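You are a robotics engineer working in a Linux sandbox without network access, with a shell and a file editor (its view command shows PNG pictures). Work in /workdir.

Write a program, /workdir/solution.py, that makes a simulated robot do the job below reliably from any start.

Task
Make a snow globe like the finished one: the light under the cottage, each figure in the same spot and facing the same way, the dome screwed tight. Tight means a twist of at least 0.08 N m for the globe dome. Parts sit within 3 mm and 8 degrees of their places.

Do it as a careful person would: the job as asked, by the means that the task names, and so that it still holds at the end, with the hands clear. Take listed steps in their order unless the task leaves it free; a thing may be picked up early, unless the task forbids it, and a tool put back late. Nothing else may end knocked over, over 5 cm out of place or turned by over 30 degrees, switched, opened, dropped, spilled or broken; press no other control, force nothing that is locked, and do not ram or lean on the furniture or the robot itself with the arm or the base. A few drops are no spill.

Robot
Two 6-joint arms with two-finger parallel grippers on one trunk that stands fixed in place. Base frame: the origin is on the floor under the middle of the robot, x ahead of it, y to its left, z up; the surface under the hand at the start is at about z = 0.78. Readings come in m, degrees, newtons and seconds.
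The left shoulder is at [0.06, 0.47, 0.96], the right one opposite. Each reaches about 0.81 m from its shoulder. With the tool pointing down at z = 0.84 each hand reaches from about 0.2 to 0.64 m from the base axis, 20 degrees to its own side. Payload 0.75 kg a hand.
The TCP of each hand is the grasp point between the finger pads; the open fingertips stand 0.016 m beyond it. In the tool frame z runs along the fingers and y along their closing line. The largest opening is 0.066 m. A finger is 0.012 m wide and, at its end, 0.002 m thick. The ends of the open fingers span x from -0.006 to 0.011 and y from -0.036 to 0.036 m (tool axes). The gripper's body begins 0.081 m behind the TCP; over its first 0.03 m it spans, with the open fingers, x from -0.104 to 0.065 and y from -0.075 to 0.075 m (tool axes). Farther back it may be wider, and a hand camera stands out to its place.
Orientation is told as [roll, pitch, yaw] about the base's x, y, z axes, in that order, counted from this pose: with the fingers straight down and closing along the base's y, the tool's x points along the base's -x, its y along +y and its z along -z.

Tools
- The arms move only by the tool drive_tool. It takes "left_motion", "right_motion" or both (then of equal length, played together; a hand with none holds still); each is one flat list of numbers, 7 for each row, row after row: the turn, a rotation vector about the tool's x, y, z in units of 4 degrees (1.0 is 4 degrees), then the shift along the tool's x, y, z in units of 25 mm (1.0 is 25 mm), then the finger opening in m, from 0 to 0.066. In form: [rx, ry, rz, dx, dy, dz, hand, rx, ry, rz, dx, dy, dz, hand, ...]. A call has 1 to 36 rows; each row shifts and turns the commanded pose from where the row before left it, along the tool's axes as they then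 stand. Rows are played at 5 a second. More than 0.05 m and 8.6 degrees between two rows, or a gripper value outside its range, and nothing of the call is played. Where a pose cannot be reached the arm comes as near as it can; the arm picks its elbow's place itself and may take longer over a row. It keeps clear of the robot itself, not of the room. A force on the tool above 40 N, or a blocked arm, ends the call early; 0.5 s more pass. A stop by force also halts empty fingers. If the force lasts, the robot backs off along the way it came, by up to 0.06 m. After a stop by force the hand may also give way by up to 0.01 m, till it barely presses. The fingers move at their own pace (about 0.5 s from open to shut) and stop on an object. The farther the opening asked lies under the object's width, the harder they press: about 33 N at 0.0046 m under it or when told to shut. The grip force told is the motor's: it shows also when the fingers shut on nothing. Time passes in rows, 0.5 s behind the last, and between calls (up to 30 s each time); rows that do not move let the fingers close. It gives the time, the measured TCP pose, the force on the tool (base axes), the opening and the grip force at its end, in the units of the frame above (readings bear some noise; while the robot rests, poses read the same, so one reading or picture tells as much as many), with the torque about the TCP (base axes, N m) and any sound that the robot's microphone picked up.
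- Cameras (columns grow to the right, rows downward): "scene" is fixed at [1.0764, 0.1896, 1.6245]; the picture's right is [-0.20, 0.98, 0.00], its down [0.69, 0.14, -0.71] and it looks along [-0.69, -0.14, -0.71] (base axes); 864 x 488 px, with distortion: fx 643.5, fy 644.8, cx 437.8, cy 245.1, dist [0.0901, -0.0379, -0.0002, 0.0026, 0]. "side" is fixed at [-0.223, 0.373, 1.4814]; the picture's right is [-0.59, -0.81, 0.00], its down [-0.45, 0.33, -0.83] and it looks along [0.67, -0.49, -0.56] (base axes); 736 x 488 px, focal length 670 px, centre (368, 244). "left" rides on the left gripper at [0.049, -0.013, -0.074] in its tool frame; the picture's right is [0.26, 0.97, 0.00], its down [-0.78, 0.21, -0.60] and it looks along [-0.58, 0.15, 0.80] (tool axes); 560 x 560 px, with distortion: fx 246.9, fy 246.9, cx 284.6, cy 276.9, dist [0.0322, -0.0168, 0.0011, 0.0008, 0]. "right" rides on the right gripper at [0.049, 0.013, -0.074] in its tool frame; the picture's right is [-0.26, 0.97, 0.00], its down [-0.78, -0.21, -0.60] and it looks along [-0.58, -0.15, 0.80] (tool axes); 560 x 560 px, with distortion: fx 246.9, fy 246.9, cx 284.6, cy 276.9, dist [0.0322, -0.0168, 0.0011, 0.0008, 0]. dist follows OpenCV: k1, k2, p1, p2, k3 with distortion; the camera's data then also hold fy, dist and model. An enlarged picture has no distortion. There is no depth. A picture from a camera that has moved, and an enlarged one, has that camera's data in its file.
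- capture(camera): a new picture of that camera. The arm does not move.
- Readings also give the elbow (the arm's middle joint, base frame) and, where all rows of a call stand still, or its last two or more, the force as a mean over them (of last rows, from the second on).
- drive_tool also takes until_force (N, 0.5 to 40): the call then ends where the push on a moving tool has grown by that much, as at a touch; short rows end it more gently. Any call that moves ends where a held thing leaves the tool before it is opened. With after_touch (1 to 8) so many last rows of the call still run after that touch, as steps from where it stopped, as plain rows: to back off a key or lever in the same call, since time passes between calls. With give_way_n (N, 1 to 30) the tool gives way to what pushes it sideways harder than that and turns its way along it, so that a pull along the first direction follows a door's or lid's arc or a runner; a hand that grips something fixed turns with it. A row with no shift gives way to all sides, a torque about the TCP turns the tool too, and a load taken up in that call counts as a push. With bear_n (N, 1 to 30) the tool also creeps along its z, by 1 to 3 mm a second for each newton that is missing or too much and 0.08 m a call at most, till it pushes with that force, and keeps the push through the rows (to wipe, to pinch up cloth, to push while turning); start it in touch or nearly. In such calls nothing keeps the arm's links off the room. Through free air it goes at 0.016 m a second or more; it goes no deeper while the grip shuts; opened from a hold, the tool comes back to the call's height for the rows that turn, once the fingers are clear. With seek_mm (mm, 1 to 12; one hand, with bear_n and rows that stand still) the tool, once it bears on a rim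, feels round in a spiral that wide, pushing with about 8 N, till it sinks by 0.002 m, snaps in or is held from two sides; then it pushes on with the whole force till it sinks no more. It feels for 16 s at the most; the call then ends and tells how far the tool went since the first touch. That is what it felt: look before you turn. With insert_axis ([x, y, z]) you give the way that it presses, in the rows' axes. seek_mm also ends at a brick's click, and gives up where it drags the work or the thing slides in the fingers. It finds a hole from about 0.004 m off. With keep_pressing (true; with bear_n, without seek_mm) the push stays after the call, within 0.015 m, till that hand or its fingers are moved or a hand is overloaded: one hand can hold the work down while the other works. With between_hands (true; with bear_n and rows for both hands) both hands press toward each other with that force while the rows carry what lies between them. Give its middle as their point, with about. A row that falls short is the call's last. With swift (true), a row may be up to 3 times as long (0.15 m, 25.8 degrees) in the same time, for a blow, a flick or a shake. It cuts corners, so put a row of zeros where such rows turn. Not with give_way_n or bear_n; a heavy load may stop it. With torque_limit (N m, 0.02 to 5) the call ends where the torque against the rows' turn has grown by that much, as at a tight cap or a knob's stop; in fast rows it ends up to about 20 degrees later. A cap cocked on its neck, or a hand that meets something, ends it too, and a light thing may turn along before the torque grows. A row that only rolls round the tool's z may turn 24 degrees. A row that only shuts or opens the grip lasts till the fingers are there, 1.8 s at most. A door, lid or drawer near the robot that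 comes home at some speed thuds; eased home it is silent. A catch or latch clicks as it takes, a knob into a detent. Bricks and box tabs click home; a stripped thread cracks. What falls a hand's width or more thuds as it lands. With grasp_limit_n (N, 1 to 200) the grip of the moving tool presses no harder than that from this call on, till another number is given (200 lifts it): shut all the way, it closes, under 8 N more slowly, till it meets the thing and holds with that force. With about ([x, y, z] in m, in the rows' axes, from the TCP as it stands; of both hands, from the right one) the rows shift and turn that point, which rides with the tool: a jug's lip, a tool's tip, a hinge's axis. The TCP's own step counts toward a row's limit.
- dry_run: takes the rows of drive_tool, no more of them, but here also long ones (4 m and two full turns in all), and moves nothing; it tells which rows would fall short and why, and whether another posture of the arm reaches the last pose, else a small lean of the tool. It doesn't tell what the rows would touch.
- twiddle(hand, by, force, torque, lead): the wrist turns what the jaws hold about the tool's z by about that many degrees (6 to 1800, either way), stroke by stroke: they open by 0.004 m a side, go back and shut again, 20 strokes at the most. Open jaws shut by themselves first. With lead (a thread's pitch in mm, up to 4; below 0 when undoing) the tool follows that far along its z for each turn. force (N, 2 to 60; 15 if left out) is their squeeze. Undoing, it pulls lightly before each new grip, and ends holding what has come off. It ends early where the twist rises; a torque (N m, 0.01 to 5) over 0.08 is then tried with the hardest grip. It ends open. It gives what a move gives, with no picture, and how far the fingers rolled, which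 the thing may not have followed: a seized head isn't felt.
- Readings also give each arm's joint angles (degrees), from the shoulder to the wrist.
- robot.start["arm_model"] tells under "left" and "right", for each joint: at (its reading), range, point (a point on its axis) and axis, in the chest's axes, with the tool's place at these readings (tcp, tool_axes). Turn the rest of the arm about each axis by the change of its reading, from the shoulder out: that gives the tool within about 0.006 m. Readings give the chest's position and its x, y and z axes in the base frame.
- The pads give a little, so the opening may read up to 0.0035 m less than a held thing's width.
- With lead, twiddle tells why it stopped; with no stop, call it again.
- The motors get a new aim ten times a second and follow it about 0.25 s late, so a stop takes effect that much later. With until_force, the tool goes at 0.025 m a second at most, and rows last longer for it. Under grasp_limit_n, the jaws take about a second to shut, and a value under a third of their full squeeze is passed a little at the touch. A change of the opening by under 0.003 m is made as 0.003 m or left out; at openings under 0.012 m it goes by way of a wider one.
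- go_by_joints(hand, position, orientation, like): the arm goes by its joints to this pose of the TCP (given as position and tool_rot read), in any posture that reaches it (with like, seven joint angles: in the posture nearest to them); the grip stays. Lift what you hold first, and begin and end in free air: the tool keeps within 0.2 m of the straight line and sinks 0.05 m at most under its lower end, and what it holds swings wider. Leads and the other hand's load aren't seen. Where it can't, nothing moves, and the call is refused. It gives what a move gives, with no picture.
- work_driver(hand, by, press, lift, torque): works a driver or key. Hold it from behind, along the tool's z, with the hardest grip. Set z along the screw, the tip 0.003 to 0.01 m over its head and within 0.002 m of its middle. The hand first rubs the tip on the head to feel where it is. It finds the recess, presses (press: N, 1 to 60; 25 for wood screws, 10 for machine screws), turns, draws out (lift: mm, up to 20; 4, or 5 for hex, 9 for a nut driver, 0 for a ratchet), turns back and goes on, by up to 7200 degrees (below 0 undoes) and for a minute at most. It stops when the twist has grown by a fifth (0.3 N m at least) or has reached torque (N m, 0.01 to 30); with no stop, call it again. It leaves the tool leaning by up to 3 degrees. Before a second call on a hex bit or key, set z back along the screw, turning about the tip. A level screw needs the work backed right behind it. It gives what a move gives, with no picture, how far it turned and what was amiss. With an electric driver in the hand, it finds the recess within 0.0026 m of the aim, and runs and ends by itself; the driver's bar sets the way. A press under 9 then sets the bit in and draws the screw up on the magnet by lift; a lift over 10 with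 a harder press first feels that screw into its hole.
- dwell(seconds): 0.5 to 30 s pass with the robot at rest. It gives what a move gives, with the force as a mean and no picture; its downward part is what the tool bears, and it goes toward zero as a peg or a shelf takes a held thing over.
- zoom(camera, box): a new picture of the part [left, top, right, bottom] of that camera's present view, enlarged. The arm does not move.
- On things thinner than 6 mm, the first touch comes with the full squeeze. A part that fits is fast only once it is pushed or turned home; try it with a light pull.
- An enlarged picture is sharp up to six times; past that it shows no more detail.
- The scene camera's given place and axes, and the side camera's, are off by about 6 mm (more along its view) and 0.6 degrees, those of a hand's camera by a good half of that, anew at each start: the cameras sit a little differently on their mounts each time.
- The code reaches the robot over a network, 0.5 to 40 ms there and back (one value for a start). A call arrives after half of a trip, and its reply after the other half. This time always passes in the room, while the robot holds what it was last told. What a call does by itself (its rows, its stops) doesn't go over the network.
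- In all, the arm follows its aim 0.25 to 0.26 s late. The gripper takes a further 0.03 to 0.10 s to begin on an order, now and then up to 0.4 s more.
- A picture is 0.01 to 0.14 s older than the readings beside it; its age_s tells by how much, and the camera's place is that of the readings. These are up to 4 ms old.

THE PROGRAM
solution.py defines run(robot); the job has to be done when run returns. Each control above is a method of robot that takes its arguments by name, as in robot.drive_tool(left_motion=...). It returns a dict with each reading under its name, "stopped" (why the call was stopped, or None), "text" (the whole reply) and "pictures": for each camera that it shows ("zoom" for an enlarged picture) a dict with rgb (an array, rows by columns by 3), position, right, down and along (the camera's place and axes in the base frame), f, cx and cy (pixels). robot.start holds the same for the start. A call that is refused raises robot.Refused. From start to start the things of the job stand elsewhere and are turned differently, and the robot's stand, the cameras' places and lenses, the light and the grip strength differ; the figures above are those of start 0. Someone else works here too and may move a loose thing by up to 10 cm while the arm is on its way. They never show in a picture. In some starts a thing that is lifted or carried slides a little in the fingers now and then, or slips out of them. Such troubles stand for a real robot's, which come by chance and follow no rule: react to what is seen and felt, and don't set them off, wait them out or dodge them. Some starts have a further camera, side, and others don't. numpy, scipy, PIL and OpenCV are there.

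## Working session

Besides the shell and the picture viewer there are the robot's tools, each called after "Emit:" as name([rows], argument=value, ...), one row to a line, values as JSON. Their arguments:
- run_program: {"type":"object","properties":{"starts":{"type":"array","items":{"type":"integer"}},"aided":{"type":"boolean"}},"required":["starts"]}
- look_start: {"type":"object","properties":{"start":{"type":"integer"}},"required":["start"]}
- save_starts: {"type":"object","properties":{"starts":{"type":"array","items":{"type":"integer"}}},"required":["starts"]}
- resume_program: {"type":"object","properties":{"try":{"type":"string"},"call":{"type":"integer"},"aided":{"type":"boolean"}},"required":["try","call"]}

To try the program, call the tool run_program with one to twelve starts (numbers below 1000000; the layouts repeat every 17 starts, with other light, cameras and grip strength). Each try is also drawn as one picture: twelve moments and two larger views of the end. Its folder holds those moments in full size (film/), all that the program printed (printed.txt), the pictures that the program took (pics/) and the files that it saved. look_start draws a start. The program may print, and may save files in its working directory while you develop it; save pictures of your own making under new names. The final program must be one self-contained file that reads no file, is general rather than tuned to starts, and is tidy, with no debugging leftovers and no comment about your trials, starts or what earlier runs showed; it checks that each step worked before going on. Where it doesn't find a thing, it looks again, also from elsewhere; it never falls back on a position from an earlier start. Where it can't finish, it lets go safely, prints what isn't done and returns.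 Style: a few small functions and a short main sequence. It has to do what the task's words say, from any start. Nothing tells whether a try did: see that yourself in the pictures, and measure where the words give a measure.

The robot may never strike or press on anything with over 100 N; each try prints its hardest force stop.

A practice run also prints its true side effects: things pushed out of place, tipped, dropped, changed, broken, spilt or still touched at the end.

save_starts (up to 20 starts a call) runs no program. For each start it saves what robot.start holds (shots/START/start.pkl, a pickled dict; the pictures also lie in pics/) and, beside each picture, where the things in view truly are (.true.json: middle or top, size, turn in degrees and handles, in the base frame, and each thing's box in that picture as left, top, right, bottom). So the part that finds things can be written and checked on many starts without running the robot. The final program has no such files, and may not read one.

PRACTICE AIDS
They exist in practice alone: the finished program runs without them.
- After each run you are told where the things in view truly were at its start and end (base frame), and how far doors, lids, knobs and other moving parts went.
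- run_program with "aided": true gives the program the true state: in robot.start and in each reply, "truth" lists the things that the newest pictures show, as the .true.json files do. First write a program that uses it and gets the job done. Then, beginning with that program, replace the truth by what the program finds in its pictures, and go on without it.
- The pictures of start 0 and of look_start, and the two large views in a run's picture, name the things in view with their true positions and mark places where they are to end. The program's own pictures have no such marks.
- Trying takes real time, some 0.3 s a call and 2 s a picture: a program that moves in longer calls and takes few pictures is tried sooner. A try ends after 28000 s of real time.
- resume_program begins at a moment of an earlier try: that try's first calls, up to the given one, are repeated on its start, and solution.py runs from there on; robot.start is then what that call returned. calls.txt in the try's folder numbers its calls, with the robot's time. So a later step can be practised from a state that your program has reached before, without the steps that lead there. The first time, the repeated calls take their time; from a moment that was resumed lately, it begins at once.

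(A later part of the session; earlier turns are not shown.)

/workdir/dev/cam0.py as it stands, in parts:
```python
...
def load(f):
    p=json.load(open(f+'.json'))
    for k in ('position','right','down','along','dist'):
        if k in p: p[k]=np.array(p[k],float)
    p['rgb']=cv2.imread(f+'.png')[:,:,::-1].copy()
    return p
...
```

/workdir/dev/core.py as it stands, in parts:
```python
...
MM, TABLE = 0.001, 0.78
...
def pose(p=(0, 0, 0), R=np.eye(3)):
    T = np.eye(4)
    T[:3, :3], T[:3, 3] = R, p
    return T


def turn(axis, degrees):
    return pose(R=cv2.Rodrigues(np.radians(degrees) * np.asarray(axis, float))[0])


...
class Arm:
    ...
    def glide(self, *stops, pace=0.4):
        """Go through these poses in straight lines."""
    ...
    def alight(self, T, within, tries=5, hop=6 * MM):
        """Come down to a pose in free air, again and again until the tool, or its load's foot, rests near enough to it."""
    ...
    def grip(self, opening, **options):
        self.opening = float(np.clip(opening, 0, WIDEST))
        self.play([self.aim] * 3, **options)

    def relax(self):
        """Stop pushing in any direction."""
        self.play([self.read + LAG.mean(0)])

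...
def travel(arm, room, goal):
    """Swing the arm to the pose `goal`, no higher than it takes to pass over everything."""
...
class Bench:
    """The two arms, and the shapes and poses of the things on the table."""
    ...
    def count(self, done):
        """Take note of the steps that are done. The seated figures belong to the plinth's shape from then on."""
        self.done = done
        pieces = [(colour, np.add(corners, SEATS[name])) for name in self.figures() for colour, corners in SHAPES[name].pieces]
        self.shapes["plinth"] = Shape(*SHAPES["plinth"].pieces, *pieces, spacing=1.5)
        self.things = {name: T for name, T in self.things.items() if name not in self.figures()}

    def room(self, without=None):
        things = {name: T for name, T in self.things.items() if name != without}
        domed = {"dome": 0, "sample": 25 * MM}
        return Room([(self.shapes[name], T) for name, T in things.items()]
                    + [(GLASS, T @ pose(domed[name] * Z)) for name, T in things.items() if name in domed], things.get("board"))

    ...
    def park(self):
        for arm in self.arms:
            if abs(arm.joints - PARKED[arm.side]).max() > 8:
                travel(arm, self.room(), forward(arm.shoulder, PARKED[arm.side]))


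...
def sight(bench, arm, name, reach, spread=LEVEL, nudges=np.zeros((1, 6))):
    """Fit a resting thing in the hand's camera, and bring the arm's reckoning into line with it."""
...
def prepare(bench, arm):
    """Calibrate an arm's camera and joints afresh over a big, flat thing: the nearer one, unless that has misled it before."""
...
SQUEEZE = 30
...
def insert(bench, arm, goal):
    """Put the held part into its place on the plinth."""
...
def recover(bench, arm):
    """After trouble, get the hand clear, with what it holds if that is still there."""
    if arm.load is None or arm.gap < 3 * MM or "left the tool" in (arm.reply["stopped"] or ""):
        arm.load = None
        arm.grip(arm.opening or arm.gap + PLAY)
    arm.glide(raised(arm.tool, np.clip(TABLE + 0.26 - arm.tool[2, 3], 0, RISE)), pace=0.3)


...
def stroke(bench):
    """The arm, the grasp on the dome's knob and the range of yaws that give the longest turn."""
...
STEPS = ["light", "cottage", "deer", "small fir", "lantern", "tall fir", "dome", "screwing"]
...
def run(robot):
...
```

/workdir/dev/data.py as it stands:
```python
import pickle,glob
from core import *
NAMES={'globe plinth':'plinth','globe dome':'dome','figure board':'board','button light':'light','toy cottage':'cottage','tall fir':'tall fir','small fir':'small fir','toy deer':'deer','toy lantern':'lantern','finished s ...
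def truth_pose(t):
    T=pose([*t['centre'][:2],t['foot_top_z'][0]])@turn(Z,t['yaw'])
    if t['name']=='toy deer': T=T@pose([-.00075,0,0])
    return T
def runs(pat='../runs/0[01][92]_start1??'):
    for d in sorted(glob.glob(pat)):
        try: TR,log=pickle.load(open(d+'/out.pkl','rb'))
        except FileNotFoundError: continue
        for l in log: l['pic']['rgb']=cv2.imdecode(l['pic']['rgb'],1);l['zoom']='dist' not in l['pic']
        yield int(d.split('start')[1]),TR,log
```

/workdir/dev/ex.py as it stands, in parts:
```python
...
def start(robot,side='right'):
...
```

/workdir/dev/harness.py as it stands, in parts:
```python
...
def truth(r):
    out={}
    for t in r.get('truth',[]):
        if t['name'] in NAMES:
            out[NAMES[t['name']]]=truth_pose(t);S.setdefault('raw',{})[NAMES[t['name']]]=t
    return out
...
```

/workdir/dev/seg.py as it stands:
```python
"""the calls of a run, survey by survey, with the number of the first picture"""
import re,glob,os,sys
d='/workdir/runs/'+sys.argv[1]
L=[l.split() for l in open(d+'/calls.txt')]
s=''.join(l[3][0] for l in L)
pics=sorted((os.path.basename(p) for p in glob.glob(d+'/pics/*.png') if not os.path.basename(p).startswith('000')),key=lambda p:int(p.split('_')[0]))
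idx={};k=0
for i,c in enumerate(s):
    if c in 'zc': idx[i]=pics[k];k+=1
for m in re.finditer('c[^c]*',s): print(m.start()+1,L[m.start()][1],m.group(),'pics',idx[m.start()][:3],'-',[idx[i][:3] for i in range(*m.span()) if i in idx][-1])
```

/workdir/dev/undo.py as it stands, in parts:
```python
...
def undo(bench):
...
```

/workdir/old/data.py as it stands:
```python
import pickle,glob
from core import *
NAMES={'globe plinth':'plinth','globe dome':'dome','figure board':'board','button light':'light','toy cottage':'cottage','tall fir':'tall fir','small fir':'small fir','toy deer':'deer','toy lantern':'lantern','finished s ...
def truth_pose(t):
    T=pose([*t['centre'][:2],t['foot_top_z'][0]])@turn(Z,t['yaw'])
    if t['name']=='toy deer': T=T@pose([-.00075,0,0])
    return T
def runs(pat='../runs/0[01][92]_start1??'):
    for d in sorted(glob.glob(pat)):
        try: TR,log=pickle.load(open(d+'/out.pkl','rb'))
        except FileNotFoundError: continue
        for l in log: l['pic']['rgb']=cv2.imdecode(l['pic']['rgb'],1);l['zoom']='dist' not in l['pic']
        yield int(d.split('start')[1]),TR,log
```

View /workdir/dev/m2.png

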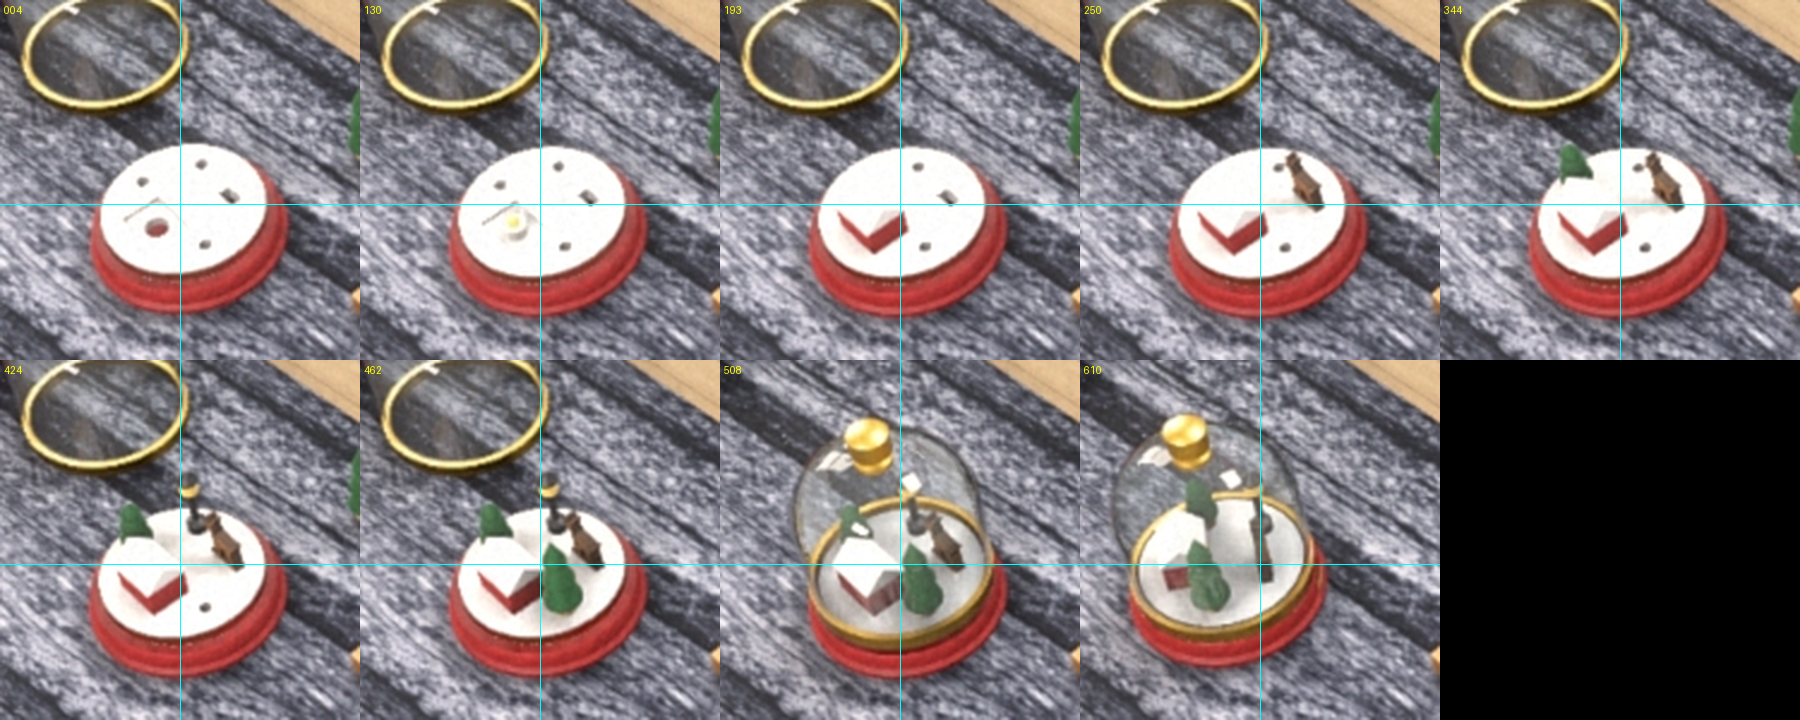

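View /workdir/dev/m1.png

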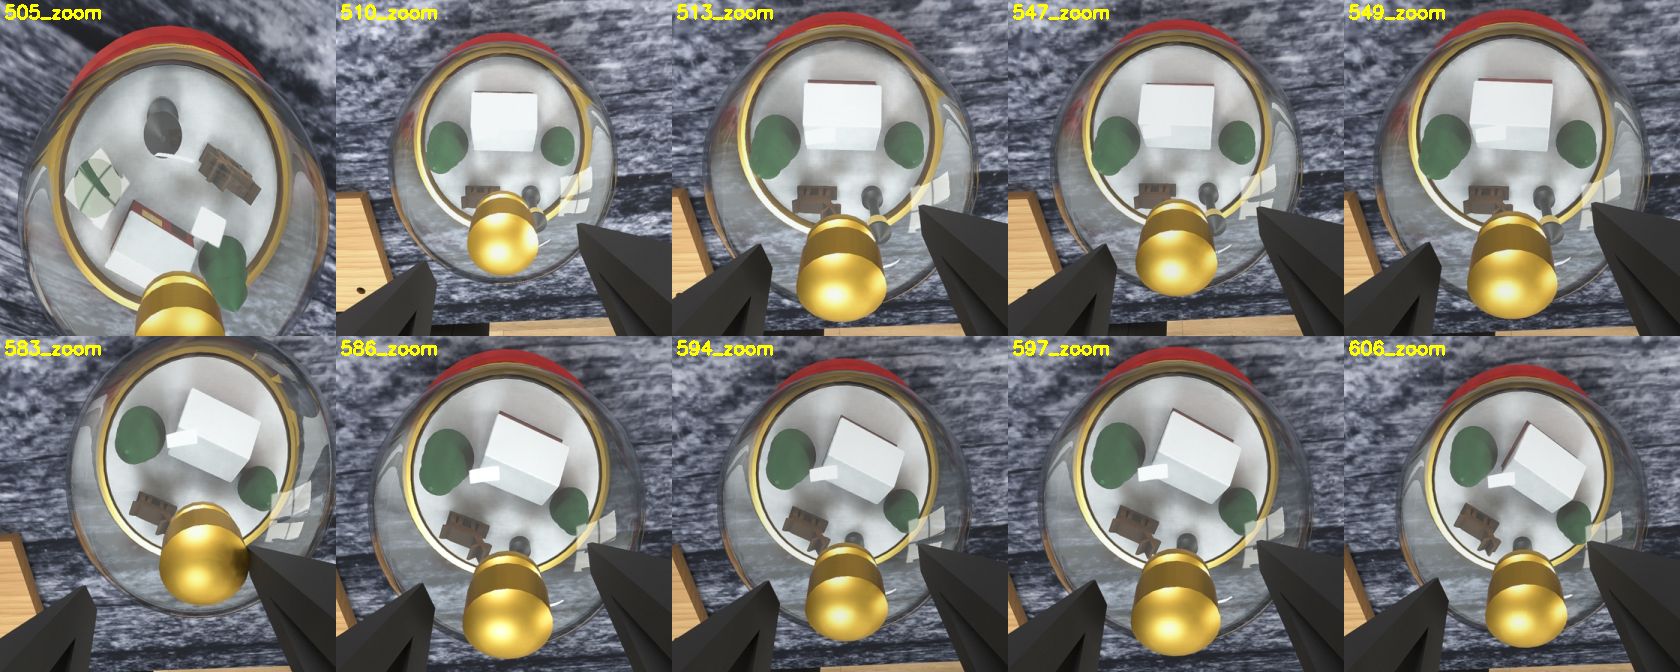

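```bash
cd /workdir && cat dev/undo.py; cat dev/res.sh; tail -5 runs/116_start370/calls.txt; ls runs/116_start370; sed -n '/^class Arm/,/^class \|^# -----/p' solution.py | head -220
```

```text
import sys
sys.path.insert(0,'/workdir/dev')
import harness,core
from core import *
def undo(bench):
    arm,grasp,yaws=stroke(bench);mid=yaws[len(yaws)*2//3]
    target=lambda yaw,above=0: pose(bench.things["dome"][:3,3]+above*Z)@turn(Z,yaw)@grasp
    arm.opening=50*MM;travel(arm,bench.room(),target(mid,30*MM));sight(bench,arm,"dome",25*MM)
    arm.alight(target(mid),1.2*MM,tries=3);sight(bench,arm,"dome",5*MM);arm.alight(target(mid),1.2*MM,tries=2)
    arm.grip(0,grasp_limit_n=SQUEEZE)
    path=inverse(arm.shoulder,np.array([target(y) for y in mid+np.arange(0,61,3)]))[0];path+=arm.press(PRESS)-path[0];o=[];t0=None
    for step in zip(path,path[1:]):
        arm.follow(step);tw=arm.tool[:3,2]@arm.reply[arm.side+"_torque"]/-arm.tool[2,2]
        harness.truth(arm.robot.capture(camera='scene'));d,p=(harness.S['raw'][n]['yaw'] for n in('dome','plinth'));t0=t0 or (d,p)
        o.append(f"{tw*100:.0f}({(d-p-t0[0]+t0[1]+180)%360-180:.0f},{(p-t0[1]+180)%360-180:.0f})")
    harness.log('PRINT undo',*o);arm.relax();arm.grip(50*MM);recover(bench,arm)
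def run(robot):
    harness.run(robot)
    if 'screwing' in harness.S['b'].done: undo(harness.S['b'])
#!/bin/bash
# res.sh folder call first [last]
cat > /workdir/solution.py <<F
import sys; sys.path.insert(0,'/workdir/dev')
import harness
run=harness.part('$1',$2,['$3','${4:-screwing}'])
F
567 923.4 s zoom
568 923.4 s zoom
569 923.4 s zoom
570 924.1 s zoom
571 924.2 s zoom
calls.txt
film
film.png
pics
printed.txt
solution.py
class Arm:
    """Steers one arm by its joints, making up for their friction and for the errors of their readings."""

    def __init__(self, robot, side):
        self.robot, self.side = robot, side
        chest = pose(robot.start["chest position"], np.transpose(robot.start["chest axes"]))
        self.base = place(chest, np.array(robot.start["arm_model"][side]["point"][1]))
        self.forget()
        self.way = np.zeros(6, int)
        self.trim = np.zeros(3)                                 # how far beyond a pose it has to aim
        self.opening = WIDEST
        self.load, self.held = None, None                       # the part in the fingers and its pose in the tool's frame
        self.note(robot.start)
        self.aim = self.read.copy()
        self.lens = View(robot.start["pictures"][side])
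        self.mount = inv(self.tool) @ self.lens.frame
        grey = box((0, 3, 6), np.array([-1, 1]) * (self.gap / MM / 2 + 11), range(-36, -15, 2)) * MM    # points on the fingers
        self.cast = np.median(self.lens.colours(place(self.tool, grey)), 0)

    def forget(self):
        """Drop all that calibration has taught."""
        self.shoulder = self.base.copy()                        # where it is in the scene camera's reckoning
        self.offsets, self.doubt = np.zeros(6), DOUBT.copy()    # true minus read joint angles, and their covariance
        self.camera_shift = np.zeros(3)                         # true minus given place, in tool axes
        self.ready = False

    def note(self, reply):
        R = Rotation.from_euler("xyz", reply[self.side + "_tool_rot"], degrees=True).as_matrix()
        self.read = inverse(self.base, pose(reply[self.side + "_position"], R) @ DOWN)[0]
        self.gap = reply[self.side + "_grip_width"]
        self.reply = reply

    @property
    def joints(self):
        return self.read + self.offsets

    @property
    def tool(self):
        return forward(self.shoulder, self.joints)

    def solve(self, T):
        """The joint angles for a pose, which is drawn in toward the shoulder if it lies too far off."""
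        wrist = T[:3, 3] - HAND * T[:3, 2] - self.shoulder
        share = np.sqrt(max(SPAN ** 2 - wrist[2] ** 2, 0.01)) / norm(wrist[:2])
        return inverse(self.shoulder, pose(wrist * [1, 1, 0] * min(share - 1, 0)) @ T)[0]

    def screens(self):
        """What the hand hides from its camera."""
        return [(fingers(self.gap), self.tool)] + ([(SHAPES[self.load], self.tool @ self.held)] if self.load else [])

    def play(self, aims, pace=1.0, **options):
        """Lead the command through these joint angles; a stop by the robot raises Trouble."""
        rows = []
        for aim in aims:
            line = [forward(self.shoulder, q) for q in np.linspace(self.aim, aim, 9)]
            steps = np.array([step_to(a, b) for a, b in zip(line, line[1:])])
            count = 8 * max(norm(steps[:, :3], axis=1).max() / 0.04, norm(steps[:, 3:], axis=1).max() / 0.14) / pace
            line = [forward(self.shoulder, q) for q in np.linspace(self.aim, aim, int(count) + 2)]
            for step in (inv(a) @ b for a, b in zip(line, line[1:])):
                rows.append([*np.degrees(rotvec(step)) / 4, *step[:3, 3] / 0.025, self.opening])
            self.aim = np.array(aim)
        for k in range(0, len(rows), 36):
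            motion = {self.side + "_motion": np.ravel(rows[k:k + 36]).tolist()}
            self.note(self.robot.drive_tool(**motion, **options))
            if self.reply["stopped"] or "out of reach" in self.reply["text"]:
                self.aim = self.read.copy()
                raise Trouble(f"the {self.side} arm was stopped: {self.reply['stopped'] or 'out of reach'}")

    def follow(self, path, pace=1.0):
        """Go from the first of these true joint angles through the rest, taking up each joint's friction before it turns."""
        aims, here = [], path[0] - self.offsets
        for there in np.clip(path[1:], LIMITS[0] - 4, LIMITS[1] + 4) - self.offsets:
            self.way = np.where(abs(there - here) > 0.03, there > here, self.way).astype(int)
            lag = LAG[self.way, range(6)]
            if abs(here + lag - (aims or [self.aim])[-1]).max() > 0.2:
                aims.append(here + lag)
            aims.append(there + lag)
            here = there
        self.play(aims + aims[-1:], pace)

    def glide(self, *stops, pace=0.4):
        """Go through these poses in straight lines."""
        start = pose(self.trim) @ self.tool
        path = [self.solve(start)]
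        for T in stops:
            T = pose(self.trim) @ T
            step = step_to(start, T)
            shares = np.linspace(0, 1, int(norm(step[:3]) / 0.02) + 2)[1:]
            path += [self.solve(nudged(start, s * step)) for s in shares]
            start = T
        self.follow(path, pace)

    def alight(self, T, within, tries=5, hop=6 * MM):
        """Come down to a pose in free air, again and again until the tool, or its load's foot, rests near enough to it."""
        for _ in range(tries):
            self.glide(raised(T, hop), T, pace=0.15)
            miss = ((T - self.tool) @ (self.held if self.load else pose()))[:3, 3]
            self.trim = (self.trim + 0.6 * miss).clip(-7 * MM, np.array([7, 7, 14]) * MM)
            if norm(miss * [1, 1, 0.45]) < within:
                return

    def press(self, depth):
        """Push straight down on what the tool rests on, as if to go this much deeper. Gives the joint angles aimed at."""
        here = self.solve(pose(self.trim) @ self.tool)
        lever = np.array([(self.tool - forward(self.shoulder, self.joints + e))[2, 3] for e in 0.1 * np.eye(6)]) / 0.1
        there = here + depth * GIVE * lever / (GIVE @ lever ** 2)
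        self.follow([here, there], pace=0.2)
        return there

    def nudge(self, shift):
        """Shift the command a little, keeping up whatever push it has."""
        self.play([self.solve(pose(shift) @ forward(self.shoulder, self.aim))] * 2, pace=0.05)

    def grip(self, opening, **options):
        self.opening = float(np.clip(opening, 0, WIDEST))
        self.play([self.aim] * 3, **options)

    def relax(self):
        """Stop pushing in any direction."""
        self.play([self.read + LAG.mean(0)])

    def look(self, points, margin):
        """A picture from the hand's camera, enlarged round the points."""
        camera = self.tool @ pose(self.camera_shift)
        self.lens.frame = camera @ self.mount
        view = View(enlarged(self.robot, self.side, self.lens, points, margin), self.cast)
        view.frame = camera @ inv(forward(self.base, self.read)) @ view.frame
        return view

    def find_fingers(self):
        """Learn where the camera truly sits from how it sees the fingers."""
        shots, fits = [], []
        for opening in (0.042, 0.054, WIDEST):
            self.grip(opening)
            view = self.look(self.tool[None, :3, 3], 0.055)
            view.frame = inv(self.tool) @ view.frame
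            shots.append((view, fingers(self.gap, 1)))
        spread, (right, down, along) = (4, 4, 4, 0.3, 0.3, 0.3), view.frame[:3, :3].T
        for shot, distance in itertools.product(shots, np.arange(-15, 16, 2.5) * MM):
            T = match(*shot, [pose(distance * along)], grid(12 * MM, MM, right, down), MM)[1]
            fits.append(refine(*shot, T, spread, 2 * MM)[0])
        best = max(fits, key=lambda T: sum(support(*shot, T) for shot in shots))
        self.camera_shift -= np.median([refine(*shot, best, spread, MM)[0][:3, 3] for shot in shots], 0)

    def calibrate(self, T):
        """Learn the joints' offsets from a thing, seen at pose T, that truly stands level on the table."""
        own = inv(self.tool) @ T
        miss = lambda q: (forward(self.shoulder, q) @ own)[[0, 1, 2], [2, 2, 3]] - [0, 0, TABLE]
        H = np.array([miss(self.joints + 0.1 * e) - miss(self.joints) for e in np.eye(6)]).T / 0.1
        self.doubt += 0.1 ** 2 * np.eye(6)
        gain = self.doubt @ H.T @ inv(H @ self.doubt @ H.T + np.diag([0.005, 0.005, 0.5 * MM]) ** 2)
        self.offsets -= gain @ miss(self.joints)
        self.doubt -= gain @ H @ self.doubt
        return self.tool @ own


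# ---------------------------------------------------------------- planning
```

```bash
cd /workdir && sed -n '/^class Bench/,/^def /p' solution.py; cat dev/build.py; head -c 1500 dev/truth.txt; for d in $(ls runs | awk -F_ '$1>=107'); do echo -n "$d "; python3 dev/seg.py $d 2>/dev/null | tail -2 | head -1 | awk '{print $3}' | python3 -c "
import sys,re
s=sys.stdin.read().strip()
print([len(x) for x in re.findall('d+',s)])"; done
```

```text
class Bench:
    """The two arms, and the shapes and poses of the things on the table."""

    def __init__(self, robot):
        self.robot = robot
        self.arms = [Arm(robot, side) for side in PARKED]
        self.camera = fixed_camera(robot.start["pictures"])
        self.scene = View(robot.start["pictures"][self.camera])
        neutral = np.ones((100, 3))                     # these votes decide where the cameras share little of their view
        self.cast = np.median(np.vstack([neutral, *map(self.compare_colours, self.arms)]), 0)
        self.shapes, self.things, self.done = dict(SHAPES), {}, []
        self.failed = collections.defaultdict(list)     # for each part, the moves that went wrong
        self.doubted = collections.defaultdict(list)    # for each thing, the poses in which it was thought to be, in vain
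        self.homes = {}                                 # where each thing was first found
        self.missed = set()                             # the things that were once not to be found, or wedged

    def compare_colours(self, arm):
        """The scene camera's colour cast at each point of the table that the hand's camera shows too."""
        points = AREA.reshape(-1, 3)[::11]
        casts = self.scene.colours(points) / arm.lens.colours(points) * arm.cast
        return casts[self.scene.shows(points) & arm.lens.shows(points)]

    def look(self, points, margin):
        """A picture from the scene camera, enlarged round the points."""
        return View(enlarged(self.robot, self.camera, self.scene, points, margin), self.cast)

    def seat(self, name):
        return self.things["plinth"] @ pose(np.array(SEATS[name]) * MM)

    def covered(self):
        """Whether the dome lies on the plinth."""
        return {"dome", "plinth"} <= set(self.things) and norm((self.things["dome"] - self.seat("dome"))[:3, 3]) < 20 * MM

    def lose(self, name, why):
        self.doubted[name].append(self.things.pop(name))
        raise Trouble(f"the {name} {why}")

    def figures(self):
        """The parts that have been seated on the plinth, the dome aside."""
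        return [name for name in self.done if name in SEATS and name != "dome"]

    def count(self, done):
        """Take note of the steps that are done. The seated figures belong to the plinth's shape from then on."""
        self.done = done
        pieces = [(colour, np.add(corners, SEATS[name])) for name in self.figures() for colour, corners in SHAPES[name].pieces]
        self.shapes["plinth"] = Shape(*SHAPES["plinth"].pieces, *pieces, spacing=1.5)
        self.things = {name: T for name, T in self.things.items() if name not in self.figures()}

    def room(self, without=None):
        things = {name: T for name, T in self.things.items() if name != without}
        domed = {"dome": 0, "sample": 25 * MM}
        return Room([(self.shapes[name], T) for name, T in things.items()]
                    + [(GLASS, T @ pose(domed[name] * Z)) for name, T in things.items() if name in domed], things.get("board"))

    def screens(self, name, T, eye):
        """The other things that may hide some of a thing at pose T from the eye."""
        ray, near = place(T, self.shapes[name].middle) - eye, []
        for other, U in self.things.items():
            to_other = place(U, self.shapes[other].middle) - eye
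            aside = to_other - ray * np.clip(to_other @ ray / (ray @ ray), 0, 1)
            if other != name and norm(aside) < self.shapes[name].radius + self.shapes[other].radius:
                near.append((self.shapes[other], U))
        return near

    def park(self):
        for arm in self.arms:
            if abs(arm.joints - PARKED[arm.side]).max() > 8:
                travel(arm, self.room(), forward(arm.shoulder, PARKED[arm.side]))


# ---------------------------------------------------------------- searching the table

AREA = np.dstack(np.broadcast_arrays(*np.ogrid[0.17:0.69:0.002, -0.66:0.42:0.002], TABLE))
BOARD_HOLES = np.array([(0, 35), (0, -35), (55, -35), (-55, 35)]) * MM


def patch(name):
import glob
src=''.join(open(f).read() for f in sorted(glob.glob('/workdir/src/?_*.py')))
open('/workdir/dev/core.py','w').write(src)
0 [0.0001, 0.0001, 0.9599] [1.0, -0.0002, 0.0] ['scene', 'right', 'left', 'side'] [1.0764 0.1896 1.6245] [0.3305, 0.1274, 1.031] [0.3548, -0.2211, 1.036]
    globe plinth ([0.499, -0.135, 0.798], [0.132, 0.132, 0.036], -16.0, 0, [0.78, 0.816])
    finished snow globe ([0.399, -0.497, 0.863], [0.132, 0.132, 0.166], -85.0, 0, [0.78, 0.946])
    globe dome ([0.391, -0.323, 0.85], [0.12, 0.12, 0.141], 7.0, 0, [0.78, 0.921])
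    figure board ([0.397, 0.056, 0.788], [0.17, 0.125, 0.016], -93.0, 0, [0.78, 0.796])
    button light ([0.373, -0.119, 0.792], [0.016, 0.016, 0.024], -84.0, 0, [0.78, 0.804])
    toy cottage ([0.357, -0.195, 0.8], [0.038, 0.032, 0.041], 93.0, 0, [0.78, 0.821])
    tall fir ([0.558, 0.003, 0.818], [0.026, 0.026, 0.076], -49.0, 0, [0.78, 0.855])
    small fir ([0.426, 0.194, 0.807], [0.022, 0.022, 0.054], 72.0, 0, [0.78, 0.833])
    toy deer ([0.362, 0.058, 0.81], [0.03, 0.008, 0.047], -93.0, 0, [0.786, 0.834])
    toy lantern ([0.434, 0.11, 0.819], [0.014, 0.014, 0.066], -93.0, 0, [0.786, 0.852])
    others ['soft dusting brush', 'flat paintbrush', 'small sorting dish', 'paste spatula', 'fox card', 'clear wrapper']
1 [-0.0001, 0.0001, 0.96] [1.0, 0.0, 0.0] ['scene', 'right', 'left', 'side'] [1.0572 0.2746 1.4199] [0.3303, 0.1281, 1.0247] [0.364, -0.2064, 1.0325]
    globe plinth ([0.428, -0.128, 0.798], [0.132, 0.132, 0.036], -92.0, 0, [0.78, 0.816])
    finished snow globe ([0.367, -0.495, 0.863], [0.132, 0.132, 0.166], -106.0, 0, [0.78, 0.946])
    globe d107_start3016 []
108_start3012 [1, 1, 33, 2, 28, 1, 7, 3]
108_start3026 [1, 3, 20, 1, 19, 1, 20, 2, 16, 1, 9, 3]
108_start339 [1, 1, 32, 1, 29, 1, 7, 3]
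108_start340 [1, 2, 32, 2, 30, 2, 8, 3]
109_start3058 [1, 1, 33, 1, 28, 1, 7, 3]
109_start3076 [1, 3, 32, 1, 28, 1, 7, 3]
109_start341 [1, 2, 32, 1, 27, 1, 7, 3]
109_start342 [1, 2, 33, 1, 29, 1, 8, 3]
110_start344 [1, 3, 32, 1, 29, 3, 7, 3]
110_start345 [1, 3, 32, 3, 28, 2, 8, 3]
110_start346 [1, 3, 32, 1, 28, 1, 8, 3]
110_start347 [1, 2, 32, 1, 29, 1, 8, 3]
111_start348 [1, 3, 15, 2, 16, 3, 15, 2, 15, 3, 16, 2, 8, 2, 8, 3]
111_start349 [1, 3, 32, 2, 30, 2, 8, 3]
111_start350 [1, 2, 32, 1, 28, 2, 7, 3]
111_start351 [1, 1, 33, 1, 28, 1, 7, 3]
112_start352 [1, 2, 18, 2, 18, 2, 18, 3, 18, 1, 7, 1, 8, 3]
112_start353 [1, 2, 33, 1, 28, 1, 8, 3]
112_start354 [1, 2, 32, 1, 28, 1, 7, 3]
112_start355 [1, 3, 32, 1, 28, 1, 8, 3]
113_start356 [1, 3, 33, 1, 27, 3, 8, 3]
113_start365 [1, 3, 13, 1, 13, 3, 13, 1, 13, 2, 13, 1, 13, 1, 9, 2, 7, 3]
113_start366 [1, 3, 32, 3, 29, 3, 8, 3]
113_start369 [1, 3, 33, 2, 29, 3, 7, 3]
114_start357 [1, 3, 19, 1, 20, 3, 19, 1, 14, 3, 8, 3]
114_start358 [1, 2, 33, 1, 28, 1, 7, 3]
114_start368 [1, 2, 32, 1, 29, 1, 7, 3]
114_start383 [1, 3, 32, 3, 29, 2, 7, 3]
115_start359 [1, 2, 33, 2, 28, 2, 8, 3]
115_start360 [1, 2, 33, 2, 28, 1, 7, 3]
115_start362 [1, 3, 32, 1, 28, 3, 8, 3]
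115_start364 [1, 3, 32, 2, 28, 1, 7, 3]
116_start361 [1, 3, 32, 3, 28, 2, 8, 3]
116_start363 [1, 2, 32, 1, 28, 1, 7, 3]
116_start370 [1, 2, 32, 1, 32, 2, 7, 1, 8, 3]
116_start372 [1, 3, 32, 2, 29, 3, 7, 3]
```

```bash
cd /workdir && cat dev/harness.py
```

```text
import sys,os,time,pickle,traceback
import core
from core import *
from data import NAMES,truth_pose
from dv import draw
np.set_printoptions(precision=1,suppress=True,linewidth=200,floatmode='fixed')
F=open('log.txt','w');N=[0];S={'b':None,'fits':[]}
def log(*a):
    b=S['b'];t=max(x.reply['time'] for x in b.arms) if b else 0
    print(f'{t:5.0f}',*a,file=F,flush=True)
def snap(tag,view,items,others=()):
    N[0]+=1;cv2.imwrite(f'v{N[0]:03d}_{tag.replace(" ","")}.jpg',draw(view,items,others,crop=False,size=560));return N[0]
def truth(r):
    out={}
    for t in r.get('truth',[]):
        if t['name'] in NAMES:
            out[NAMES[t['name']]]=truth_pose(t);S.setdefault('raw',{})[NAMES[t['name']]]=t
    return out
D=np.array([1e3,1e3,1e3,57.3,57.3,57.3])
def wrap(obj,name):
    def deco(fn):
        old=getattr(obj,name);setattr(obj,name,lambda *a,**k:fn(old,*a,**k))
    return deco
@wrap(core.Bench,'__init__')
def _(old,self,robot): old(self,robot);S['b']=self
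@wrap(core,'refine')
def _(old,view,shape,T,*a,**k):
    r=old(view,shape,T,*a,**k);S['fits'].append((view,shape,r[0],r[1]));return r
def told(arm,name):
    th=truth(arm.reply)
    if name in th and 'plinth' in th:
        t=S['raw'][name];p=place(inv(th['plinth']),np.array(t['centre']))/MM-SEATS[name]-SHAPES[name].middle/MM
        return f"TRUE rel {p} yaw {(t['yaw']-S['raw']['plinth']['yaw']+180)%360-180:.0f} tilt {t['tilt']} pl {S['raw']['plinth']['centre'][:2]} {S['raw']['plinth']['yaw']}"
    return ''
@wrap(core,'sight')
def _(old,bench,arm,name,reach,*a):
    S['then']=(arm.tool[:3,3]-S.get('at',0))/MM;S['fits']=[];s0=arm.shoulder.copy();T0=bench.things[name];H=arm.held;T1=lambda:bench.things.get(name,S['fits'][0][2])
    try: return old(bench,arm,name,reach,*a)
    finally:
      if S['fits']:
        v,sh,T,q=max([f for f in S['fits'] if f[1] is bench.shapes[name]],key=lambda f:f[3]);items=[(sh,T1())];x=''
        if arm.load and len(S['fits'])>1 and 'plinth' in bench.things:
            items.append((SHAPES[arm.load],arm.tool@arm.held));rel=inv(bench.seat(arm.load))@arm.tool@arm.held
            x=f"held {S.get('like',(0,0))[1]:.2f} moved {norm(step_to(H,arm.held)[:3])/MM:.1f},{norm(step_to(H,arm.held)[3:])*57:.1f} rel {rel[:3,3]/MM} tilt {rel[:2,2]*57}"+(f" yaw {heading(rel[:2,0]):.1f}" if arm.load not in ROUND else '')+f" Fz {arm.reply[arm.side+'_ft_force'][2]} miss {S['miss']} then {S['then']}"
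        n=snap(name,v,items)
        log(f' v{n} {name} {q:.2f} shift',(arm.shoulder-s0)[:2]/MM,x or step_to(T0,T1())*D)
@wrap(core,'likeliest')
def _(old,*a): S['like']=old(*a);return S['like']
@wrap(core,'plan')
def _(old,arms,room,name,*a):
    t=time.time();m=old(arms,room,name,*a)
    if m is None: log('== no plan',name);return m
    l=[np.degrees(np.arctan2(-T[2,0],-T[2,2])) for T in(m.start@m.grasp,m.goal@m.grasp)]
    log('==',name,m.arm.side,'lean',np.round(l),'w',m.width,'bite',BITES[int(np.flatnonzero((grasps(name)[0]==m.grasp).all((1,2)))[0])%len(BITES)][:2],'from',m.start[:3,3].round(3).tolist(),'to','seat' if m.final else m.goal[:3,3].round(3).tolist(),f'{time.time()-t:.1f}s');return m
@wrap(core,'prepare')
def _(old,bench,arm): old(bench,arm);log(' prepared',arm.side,'cam',arm.camera_shift/MM,'off',arm.offsets,'sh',(arm.shoulder-arm.base)/MM)
@wrap(core.Arm,'find_fingers')
def _(old,arm):
    S['fits']=[];old(arm);f=S['fits'];log(' fingers',*[f'{T[:3,3]/MM} {q:.2f}' for _,_,T,q in f[-3:]],'rival',max([q for _,_,T,q in f if norm(T[:3,3]+arm.camera_shift)>3*MM],default=0).round(2))
@wrap(core.Arm,'grip')
def _(old,arm,opening,**k):
    old(arm,opening,**k)
    if opening==0: log(' gap',round(arm.gap/MM,1),'F',arm.reply[arm.side+'_finger_force'],'miss',S.get('miss'),'trim',arm.trim/MM)
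@wrap(core.Arm,'alight')
def _(old,arm,T,*a,**k): old(arm,T,*a,**k);S['miss']=(arm.tool-T)[:3,3]/MM;S['at']=arm.tool[:3,3]-arm.shoulder;S['at']=arm.tool[:3,3]
@wrap(core.Arm,'note')
def _(old,arm,r):
    old(arm,r)
    if S['b']:
        for l in r.get('text','').split('\n'):
            if 'sound' in l or 'heard' in l or 'reach' in l or l.startswith('stopped'): log(' !!',l[:200])
@wrap(core,'let_go')
def _(old,arm,*a):
    name=arm.load;x=told(arm,name) if name else '';r=old(arm,*a)
    if name and x: log(' before letting go',x);log(' after',told(arm,name))
    return r
@wrap(core,'check_seat')
def _(old,bench,arm,name):
    try: return old(bench,arm,name)
    finally:
        v,sh,T,q=S['fits'][-1];T,q=S.get('like',(T,q))
        if sh is SHAPES[name]: o=inv(bench.seat(name))@T;log(f' v{snap("seat"+name,v,[(sh,T)])} SEAT {name} {q:.2f}',o[:3,3]/MM,f'tilt {angle(o[:3,2],Z):.1f} yaw {heading(o[:,0]):.1f}')
@wrap(core,'find')
def _(old,bench,name,view,look):
    S['ex']=[];T=old(bench,name,view,look);best=max([e for e in S['ex'] if e[0] is not view] or S['ex'] or [None],key=lambda e:e and e[1])
    if best: N[0]+=1;cv2.imwrite(f'v{N[0]:03d}_find{name.replace(" ","")}.jpg',draw(best[0],[(bench.shapes[name],best[2])],size=400))
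    x=f"{name[:3]} {'MISS' if T is None else ''}{best[1]*100 if best else 0:.0f}"
    if T is not None: x+=f' {T[0,3]:.3f},{T[1,3]:.3f},{(T[2,3]-TABLE)/MM:.0f}'+(f' y{heading(T[:,0]):.0f}' if name not in ROUND else '')+(f' tilt{angle(T[:3,2],Z):.0f}' if T[2,2]<.99 else '')
    S['found'].append(x);return T
@wrap(core,'examine')
def _(old,bench,name,view,*a): r=old(bench,name,view,*a);S['ex'].append((view,*r));return r
@wrap(core,'survey')
def _(old,bench):
    S['found']=[];S['fits']=[]
    try: old(bench)
    finally:
        S['fits']=[];S['ex']=[]
        if S['found']: log('SURVEY',f'v{N[0]}',' | '.join(S['found']))
@wrap(core,'twist')
def _(old,arm,poses,tw):
    n=len(tw);r=old(arm,poses,tw);truth(arm.reply);d,p=(S.get('raw',{}).get(n,dict(yaw=0,centre=[0,0,0],tilt=0)) for n in('dome','plinth'))
    log(' twists',*[round(t*100) for t in tw[n:]],r,'Fz',arm.reply[arm.side+'_ft_force'][2],'dome',d['centre'][2],'pl',p['yaw'],p['centre'][:2]);return r
@wrap(core,'screw')
def _(old,bench):
    try: old(bench)
    finally:
        if 'dome' in bench.things: log(' twists height',round((bench.things['dome']-bench.seat('dome'))[2,3]/MM,1))
@wrap(core,'astray')
def _(old,bench,*a):
    S['fits']=[];t=time.process_time();r=old(bench,*a);f=S['fits'];nm={id(v):k for k,v in SHAPES.items()}
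    n=snap('astray',f[0][0],[(f[0][1],f[0][2])])
    log(f' v{n} CHECK {f[0][3]:.2f}',*[f'{nm[id(x[1])][:3]}{x[3]*100:.0f}' for x in f[1:]],'MISSED %s'%r if r else '',f'{time.process_time()-t:.0f}s');return r
@wrap(core,'straighten')
def _(old,bench,arm,*a):
    log(' STRAIGHT from',told(arm,'dome'));old(bench,arm,*a);log(' STRAIGHT to',told(arm,'dome'),'pltilt',S.get('raw',{}).get('plinth',{}).get('tilt'))
def final(robot):
    r=robot.capture(camera='scene');th=truth(r)
    if 'plinth' not in th: return
    o=[]
    for n in SEATS:
        if n in th:
            t=S['raw'][n];p=place(inv(th['plinth']),np.array(t['centre']))/MM-SEATS[n]-SHAPES[n].middle/MM;y=(t['yaw']-S['raw']['plinth']['yaw']+180)%360-180
            o.append(n[:3]+(' ok' if norm(p)<2.2 and t['tilt']<4 and (n in ROUND or abs(y)<4) else f" BAD {p} yaw {y:.0f} tilt {t['tilt']}"))
    log('FINAL',*o,'plinth',S['raw']['plinth']['centre'][:2],S['raw']['plinth']['yaw'])
# ---- dumps and checkpoints
import copy
S['calls']=0;S['holds']=[];S['lags']=[]
class Counting:
    def __init__(s,r): s.r=r;s.start=r.start;s.Refused=r.Refused
    def __getattr__(s,k):
        def f(**a):
            S['calls']+=1;r=getattr(s.r,k)(**a)
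            if k=='zoom': S['pic']=r['pictures']['zoom']
            return r
        return f
@wrap(core,'check_hold')
def _(old,arm,*nearby):
    d=dict(load=arm.load,tool=arm.tool,held=arm.held,gap=arm.gap,plinth=nearby[0][1] if nearby else None,seated=list(S['b'].done),truth=arm.reply.get('truth'),n=N[0]+1)
    S['holds'].append(d)
    try: old(arm,*nearby);d['after']=arm.held
    finally:
        v=S['fits'][-1][0];T,q=S['like'];d.update(png=cv2.imencode('.jpg',S['pic']['rgb'],[1,97])[1],pic={k:v for k,v in S['pic'].items() if k!='rgb'},frame=v.frame.copy(),share=q)
        cv2.imwrite(f'v{N[0]+1:03d}h.jpg',draw(v,[(SHAPES[arm.load],T)],crop=False,size=400))
@wrap(core.Arm,'follow')
def _(old,arm,path,*a,**k):
    before=arm.read.copy();old(arm,path,*a,**k);S['lags'].append((arm.side,arm.load,arm.aim.copy(),arm.read.copy(),arm.way.copy(),before,arm.reply[arm.side+'_ft_force'],arm.reply[arm.side+'_torque']))
def checkpoint(bench,tag):
    st=dict(things=copy.deepcopy(bench.things),seated=list(bench.done),arms=[{k:copy.deepcopy(v) for k,v in vars(a).items() if k not in('robot','lens')} for a in bench.arms],calls=S['calls'])
    for a in st['arms']: a['reply']={k:v for k,v in a['reply'].items() if k!='pictures'}
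    pickle.dump(st,open(f"cp{S['calls']}.pkl",'wb'));log('CP',S['calls'],tag)
@wrap(core,'survey')
def _(old,bench): checkpoint(bench,'survey');old(bench)
@wrap(core,'screw')
def _(old,bench,*a): checkpoint(bench,'screw');return old(bench,*a)
def resume(robot,folder,call):
    """make the next Bench take over the state at that checkpoint"""
    import dv
    robot.start['pictures']={c:dv.load(sorted(__import__('glob').glob(f'/workdir/runs/*{folder[3:]}/pics/000_{c}.png'))[-1][:-4]) for c in('scene','left','right')}
    robot.start.setdefault('arm_model',pickle.load(open('/workdir/shots/0/start.pkl','rb'))['arm_model'])
    S['calls']=call;f=f'/workdir/runs/{folder}/cp{call}.pkl'
    if not os.path.exists(f): return
    st=pickle.load(open(f,'rb'))
    @wrap(core.Bench,'__init__')
    def _(old,self,robot):
        old(self,robot)
        self.count(list(st['seated']))
        self.things=st['things']
        for a,d in zip(self.arms,st['arms']): vars(a).update(d)
def run(robot,main=None):
    import builtins
    core.print=lambda *a:(log('PRINT',*a),builtins.print(*a))
    try: (main or core.run)(Counting(robot))
    except Exception: log(traceback.format_exc());raise
    finally:
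        if S.get('tw'): log(' twists',S['tw'])
        pickle.dump((S['holds'],S['lags']),open('dump.pkl','wb'))
    final(robot);log('END')

def part(folder,call,steps=None,main=None):
    def go(robot):
        resume(robot,folder,call)
        if steps: core.STEPS[:]=core.STEPS[core.STEPS.index(steps[0]):core.STEPS.index(steps[-1])+1]
        run(robot,main)
    return go

def fresh(done,last=None):
    """resume without a checkpoint: new pictures, and these steps taken as done"""
    def go(robot):
        pics={}
        for c in('scene','left','right'): r=robot.capture(camera=c);pics[c]=r['pictures'][c]
        robot.start['pictures']=pics
        robot.start.setdefault('arm_model',pickle.load(open('/workdir/shots/0/start.pkl','rb'))['arm_model'])
        @wrap(core.Bench,'__init__')
        def _(old,self,robot): old(self,robot);self.count(core.STEPS[:done])
        if last: core.STEPS[:]=core.STEPS[:last]
        run(robot)
    return go
@wrap(core,'make_room')
def _(old,bench,name):
    t=time.time();f=lambda:[(n,S['raw'][n]['centre'],S['raw'][n]['yaw']) for n in(name,'board','plinth') if n in truth(bench.robot.capture(camera='scene'))]
    log(' ROOM before',f())
    try: old(bench,name)
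    finally: log(' ROOM after',f(),f'{time.time()-t:.0f}s')
@wrap(core,'shoves')
def _(old,bench,name,other):
    t=time.time();r=list(old(bench,name,other))
    if r: c,a,o,T,s=min(r,key=first);log(' SHOVE',other,len(r),f'cost {c:.1f}',a.side,T[:3,3].round(3).tolist(),s/MM,f'{time.time()-t:.0f}s')
    return r
```

```bash
cd /workdir && cat > dev/after.py <<'E'
import sys,pickle
sys.path.insert(0,'/workdir/dev')
import harness,core,undo
from core import *
def setup(robot):
    pics={}
    for c in('left','right','scene'): r=robot.capture(camera=c);pics[c]=r['pictures'][c]
    robot.start['pictures']=pics
    robot.start.setdefault('arm_model',pickle.load(open('/workdir/shots/0/start.pkl','rb'))['arm_model'])
    bench=Bench(robot);th=harness.truth(r)
    bench.things={n:T for n,T in th.items() if n in('plinth','dome','board','sample')}
    bench.count(core.STEPS[:])
    prepare(bench,stroke(bench)[0])
    return bench
def measure(robot):
    harness.run(robot,lambda r:undo.undo(setup(r)))
    print(*[l for l in open('log.txt') if 'undo' in l or 'FINAL' in l])
def spin(bench):
    arm,grasp,yaws=stroke(bench);mid=yaws[len(yaws)//3]
    target=lambda yaw,above=0: pose(bench.things["dome"][:3,3]+above*Z)@turn(Z,yaw)@grasp
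    arm.opening=50*MM;travel(arm,bench.room(),target(mid,30*MM));sight(bench,arm,"dome",25*MM)
    arm.alight(target(mid),1.2*MM,tries=3);sight(bench,arm,"dome",5*MM);arm.alight(target(mid),1.2*MM,tries=2)
    arm.grip(0,grasp_limit_n=SQUEEZE)
    arm.glide(*[target(y) for y in mid-np.arange(0,49,6)],pace=0.3)
    arm.relax();arm.grip(50*MM);recover(bench,arm);bench.park()
def turned(robot):
    harness.run(robot,lambda r:spin(setup(r)))
    print(*[l for l in open('log.txt') if 'FINAL' in l])
E
cat > solution.py <<'E'
import sys; sys.path.insert(0,'/workdir/dev')
from after import measure as run
E
cmp dev/core.py dev/sol_114.py && echo core-is-final
```

```text
core-is-final
```

Emit:
resume_program(try="116_start370", call=571, aided=true)

```text
start 370: the program ran to its end; ended at 984 s after 65 calls; force stops 0; side effects: none; picture: runs/117_start370/film.png
truly, at the start (base frame, m): globe plinth middle [0.426, -0.14, 0.798], turned -96.0 degrees; button light middle [0.461, 0.07, 0.792], turned 81.0 degrees; toy cottage middle [0.326, 0.154, 0.816], turned -50.0 degrees; tall fir middle [0.297, -0.098, 0.818], turned 131.0 degrees; small fir middle [0.499, 0.086, 0.807], turned -79.0 degrees; toy deer middle [0.3, 0.071, 0.81], turned -91.0 degrees; toy lantern middle [0.372, 0.125, 0.819], turned -91.0 degrees; globe dome middle [0.352, -0.317, 0.85], turned 123.0 degrees; figure board middle [0.335, 0.071, 0.788], turned -91.0 degrees; clear wrapper middle [0.587, -0.028, 0.785], its own corners [[0.553, -0.024, 0.78], [0.561, -0.048, 0.78], [0.62, -0.025, 0.78], [0.615, -0.011, 0.781]], 72% lying open; paste spatula middle [0.676, -0.106, 0.787], turned -147.0 degrees; fine paintbrush middle [0.65, -0.05, 0.783], turned 23.0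 degrees; fox card middle [0.579, 0.277, 0.781], turned -48.0 degrees; small sorting dish middle [0.625, -0.29, 0.793], turned -90.0 degrees; soft dusting brush middle [0.524, -0.41, 0.785], turned -87.0 degrees; frosted paper sprig middle [0.604, 0.301, 0.78], turned 45.0 degrees
truly, at the end (base frame, m): globe plinth middle [0.441, -0.165, 0.798], turned -125.0 degrees; button light middle [0.459, -0.178, 0.817], turned 9.0 degrees; toy cottage middle [0.459, -0.178, 0.832], turned -126.0 degrees; tall fir middle [0.468, -0.141, 0.844], turned 35.0 degrees; small fir middle [0.427, -0.199, 0.833], turned -68.0 degrees; toy deer middle [0.426, -0.139, 0.83], turned -126.0 degrees; toy lantern middle [0.404, -0.166, 0.839], turned -118.0 degrees; globe dome middle [0.441, -0.165, 0.876], turned 90.0 degrees; paste spatula middle [0.676, -0.106, 0.787], turned -147.0 degrees; clear wrapper middle [0.587, -0.028, 0.785], its own corners [[0.553, -0.024, 0.78], [0.561, -0.048, 0.78], [0.62, -0.025, 0.78], [0.615, -0.011, 0.781]], 72% lying open; small sorting dish middle [0.625, -0.29, 0.793], turned -90.0 degrees; fine paintbrush middle [0.65, -0.05, 0.783], turned 23.0 degrees; figure board middle [0.335, 0.07, 0.788], turned -91.0 degrees; flat paintbrush middle [0.559, -0.4, 0.785], turned -82.0 degrees; soft dusting brush middle [0.524, -0.41, 0.785], turned -87.0 degrees; snow paint jar lid middle [0.73, -0.3, 0.838], turned -130.0 degrees
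  977 PRINT undo 23(0,0) 24(3,0) 26(6,0) 30(9,0) 17(12,0) 21(15,0) 12(18,0) 16(21,0) 14(24,0) 6(27,0) 11(30,0) 12(33,0) 7(36,0) 16(39,0) 14(42,0) 7(45,0) 15(48,0) 8(51,0) 7(54,0) 8(56,1)
   984 FINAL lig ok cot ok tal ok sma ok dee ok lan ok dom ok plinth [0.441, -0.165] -125.0
```

```bash
cd /workdir && cat > solution.py <<'E'
import sys; sys.path.insert(0,'/workdir/dev')
from after import turned as run
E
```

```text
(no output)
```

Emit:
resume_program(try="116_start370", call=571, aided=true)

```text
start 370: the program ran to its end; ended at 971 s after 25 calls; force stops 0; side effects: none; picture: runs/118_start370/film.png
truly, at the start (base frame, m): globe plinth middle [0.426, -0.14, 0.798], turned -96.0 degrees; button light middle [0.461, 0.07, 0.792], turned 81.0 degrees; toy cottage middle [0.326, 0.154, 0.816], turned -50.0 degrees; tall fir middle [0.297, -0.098, 0.818], turned 131.0 degrees; small fir middle [0.499, 0.086, 0.807], turned -79.0 degrees; toy deer middle [0.3, 0.071, 0.81], turned -91.0 degrees; toy lantern middle [0.372, 0.125, 0.819], turned -91.0 degrees; globe dome middle [0.352, -0.317, 0.85], turned 123.0 degrees; figure board middle [0.335, 0.071, 0.788], turned -91.0 degrees; clear wrapper middle [0.587, -0.028, 0.785], its own corners [[0.553, -0.024, 0.78], [0.561, -0.048, 0.78], [0.62, -0.025, 0.78], [0.615, -0.011, 0.781]], 72% lying open; paste spatula middle [0.676, -0.106, 0.787], turned -147.0 degrees; fine paintbrush middle [0.65, -0.05, 0.783], turned 23.0 degrees; fox card middle [0.579, 0.277, 0.781], turned -48.0 degrees; small sorting dish middle [0.625, -0.29, 0.793], turned -90.0 degrees; soft dusting brush middle [0.524, -0.41, 0.785], turned -87.0 degrees; frosted paper sprig middle [0.604, 0.301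, 0.78], turned 45.0 degrees
truly, at the end (base frame, m): globe plinth middle [0.446, -0.166, 0.798], turned -172.0 degrees; toy cottage middle [0.449, -0.188, 0.832], turned -172.0 degrees; tall fir middle [0.483, -0.17, 0.844], turned -12.0 degrees; small fir middle [0.412, -0.179, 0.833], turned -114.0 degrees; toy deer middle [0.455, -0.137, 0.83], turned -172.0 degrees; toy lantern middle [0.42, -0.14, 0.839], turned -164.0 degrees; globe dome middle [0.446, -0.166, 0.876], turned -15.0 degrees; finished snow globe middle [0.367, -0.493, 0.863], turned -85.0 degrees; soft dusting brush middle [0.524, -0.41, 0.785], turned -87.0 degrees; flat paintbrush middle [0.559, -0.4, 0.785], turned -82.0 degrees; foam tape roll middle [0.599, 0.46, 0.785], turned -90.0 degrees; greeting card middle [0.58, 0.63, 0.78], turned -84.0 degrees; paper hat cutout middle [0.576, 0.378, 0.781], turned 101.0 degrees; plywood sledge shape middle [0.611, 0.392, 0.783], turned 70.0 degrees; paper poinsettia middle [0.614, 0.395, 0.78], turned 63.0 degrees; paper poinsettia middle [0.631, 0.411, 0.781], turned -15.0 degrees
  971 FINAL cot ok tal ok sma ok dee ok lan ok dom ok plinth [0.446, -0.166] -172.0
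```

```bash
cd /workdir && cp dev/sol_114.py solution.py && cmp solution.py runs/116_start372/solution.py && echo restored
```

```text
restored
```

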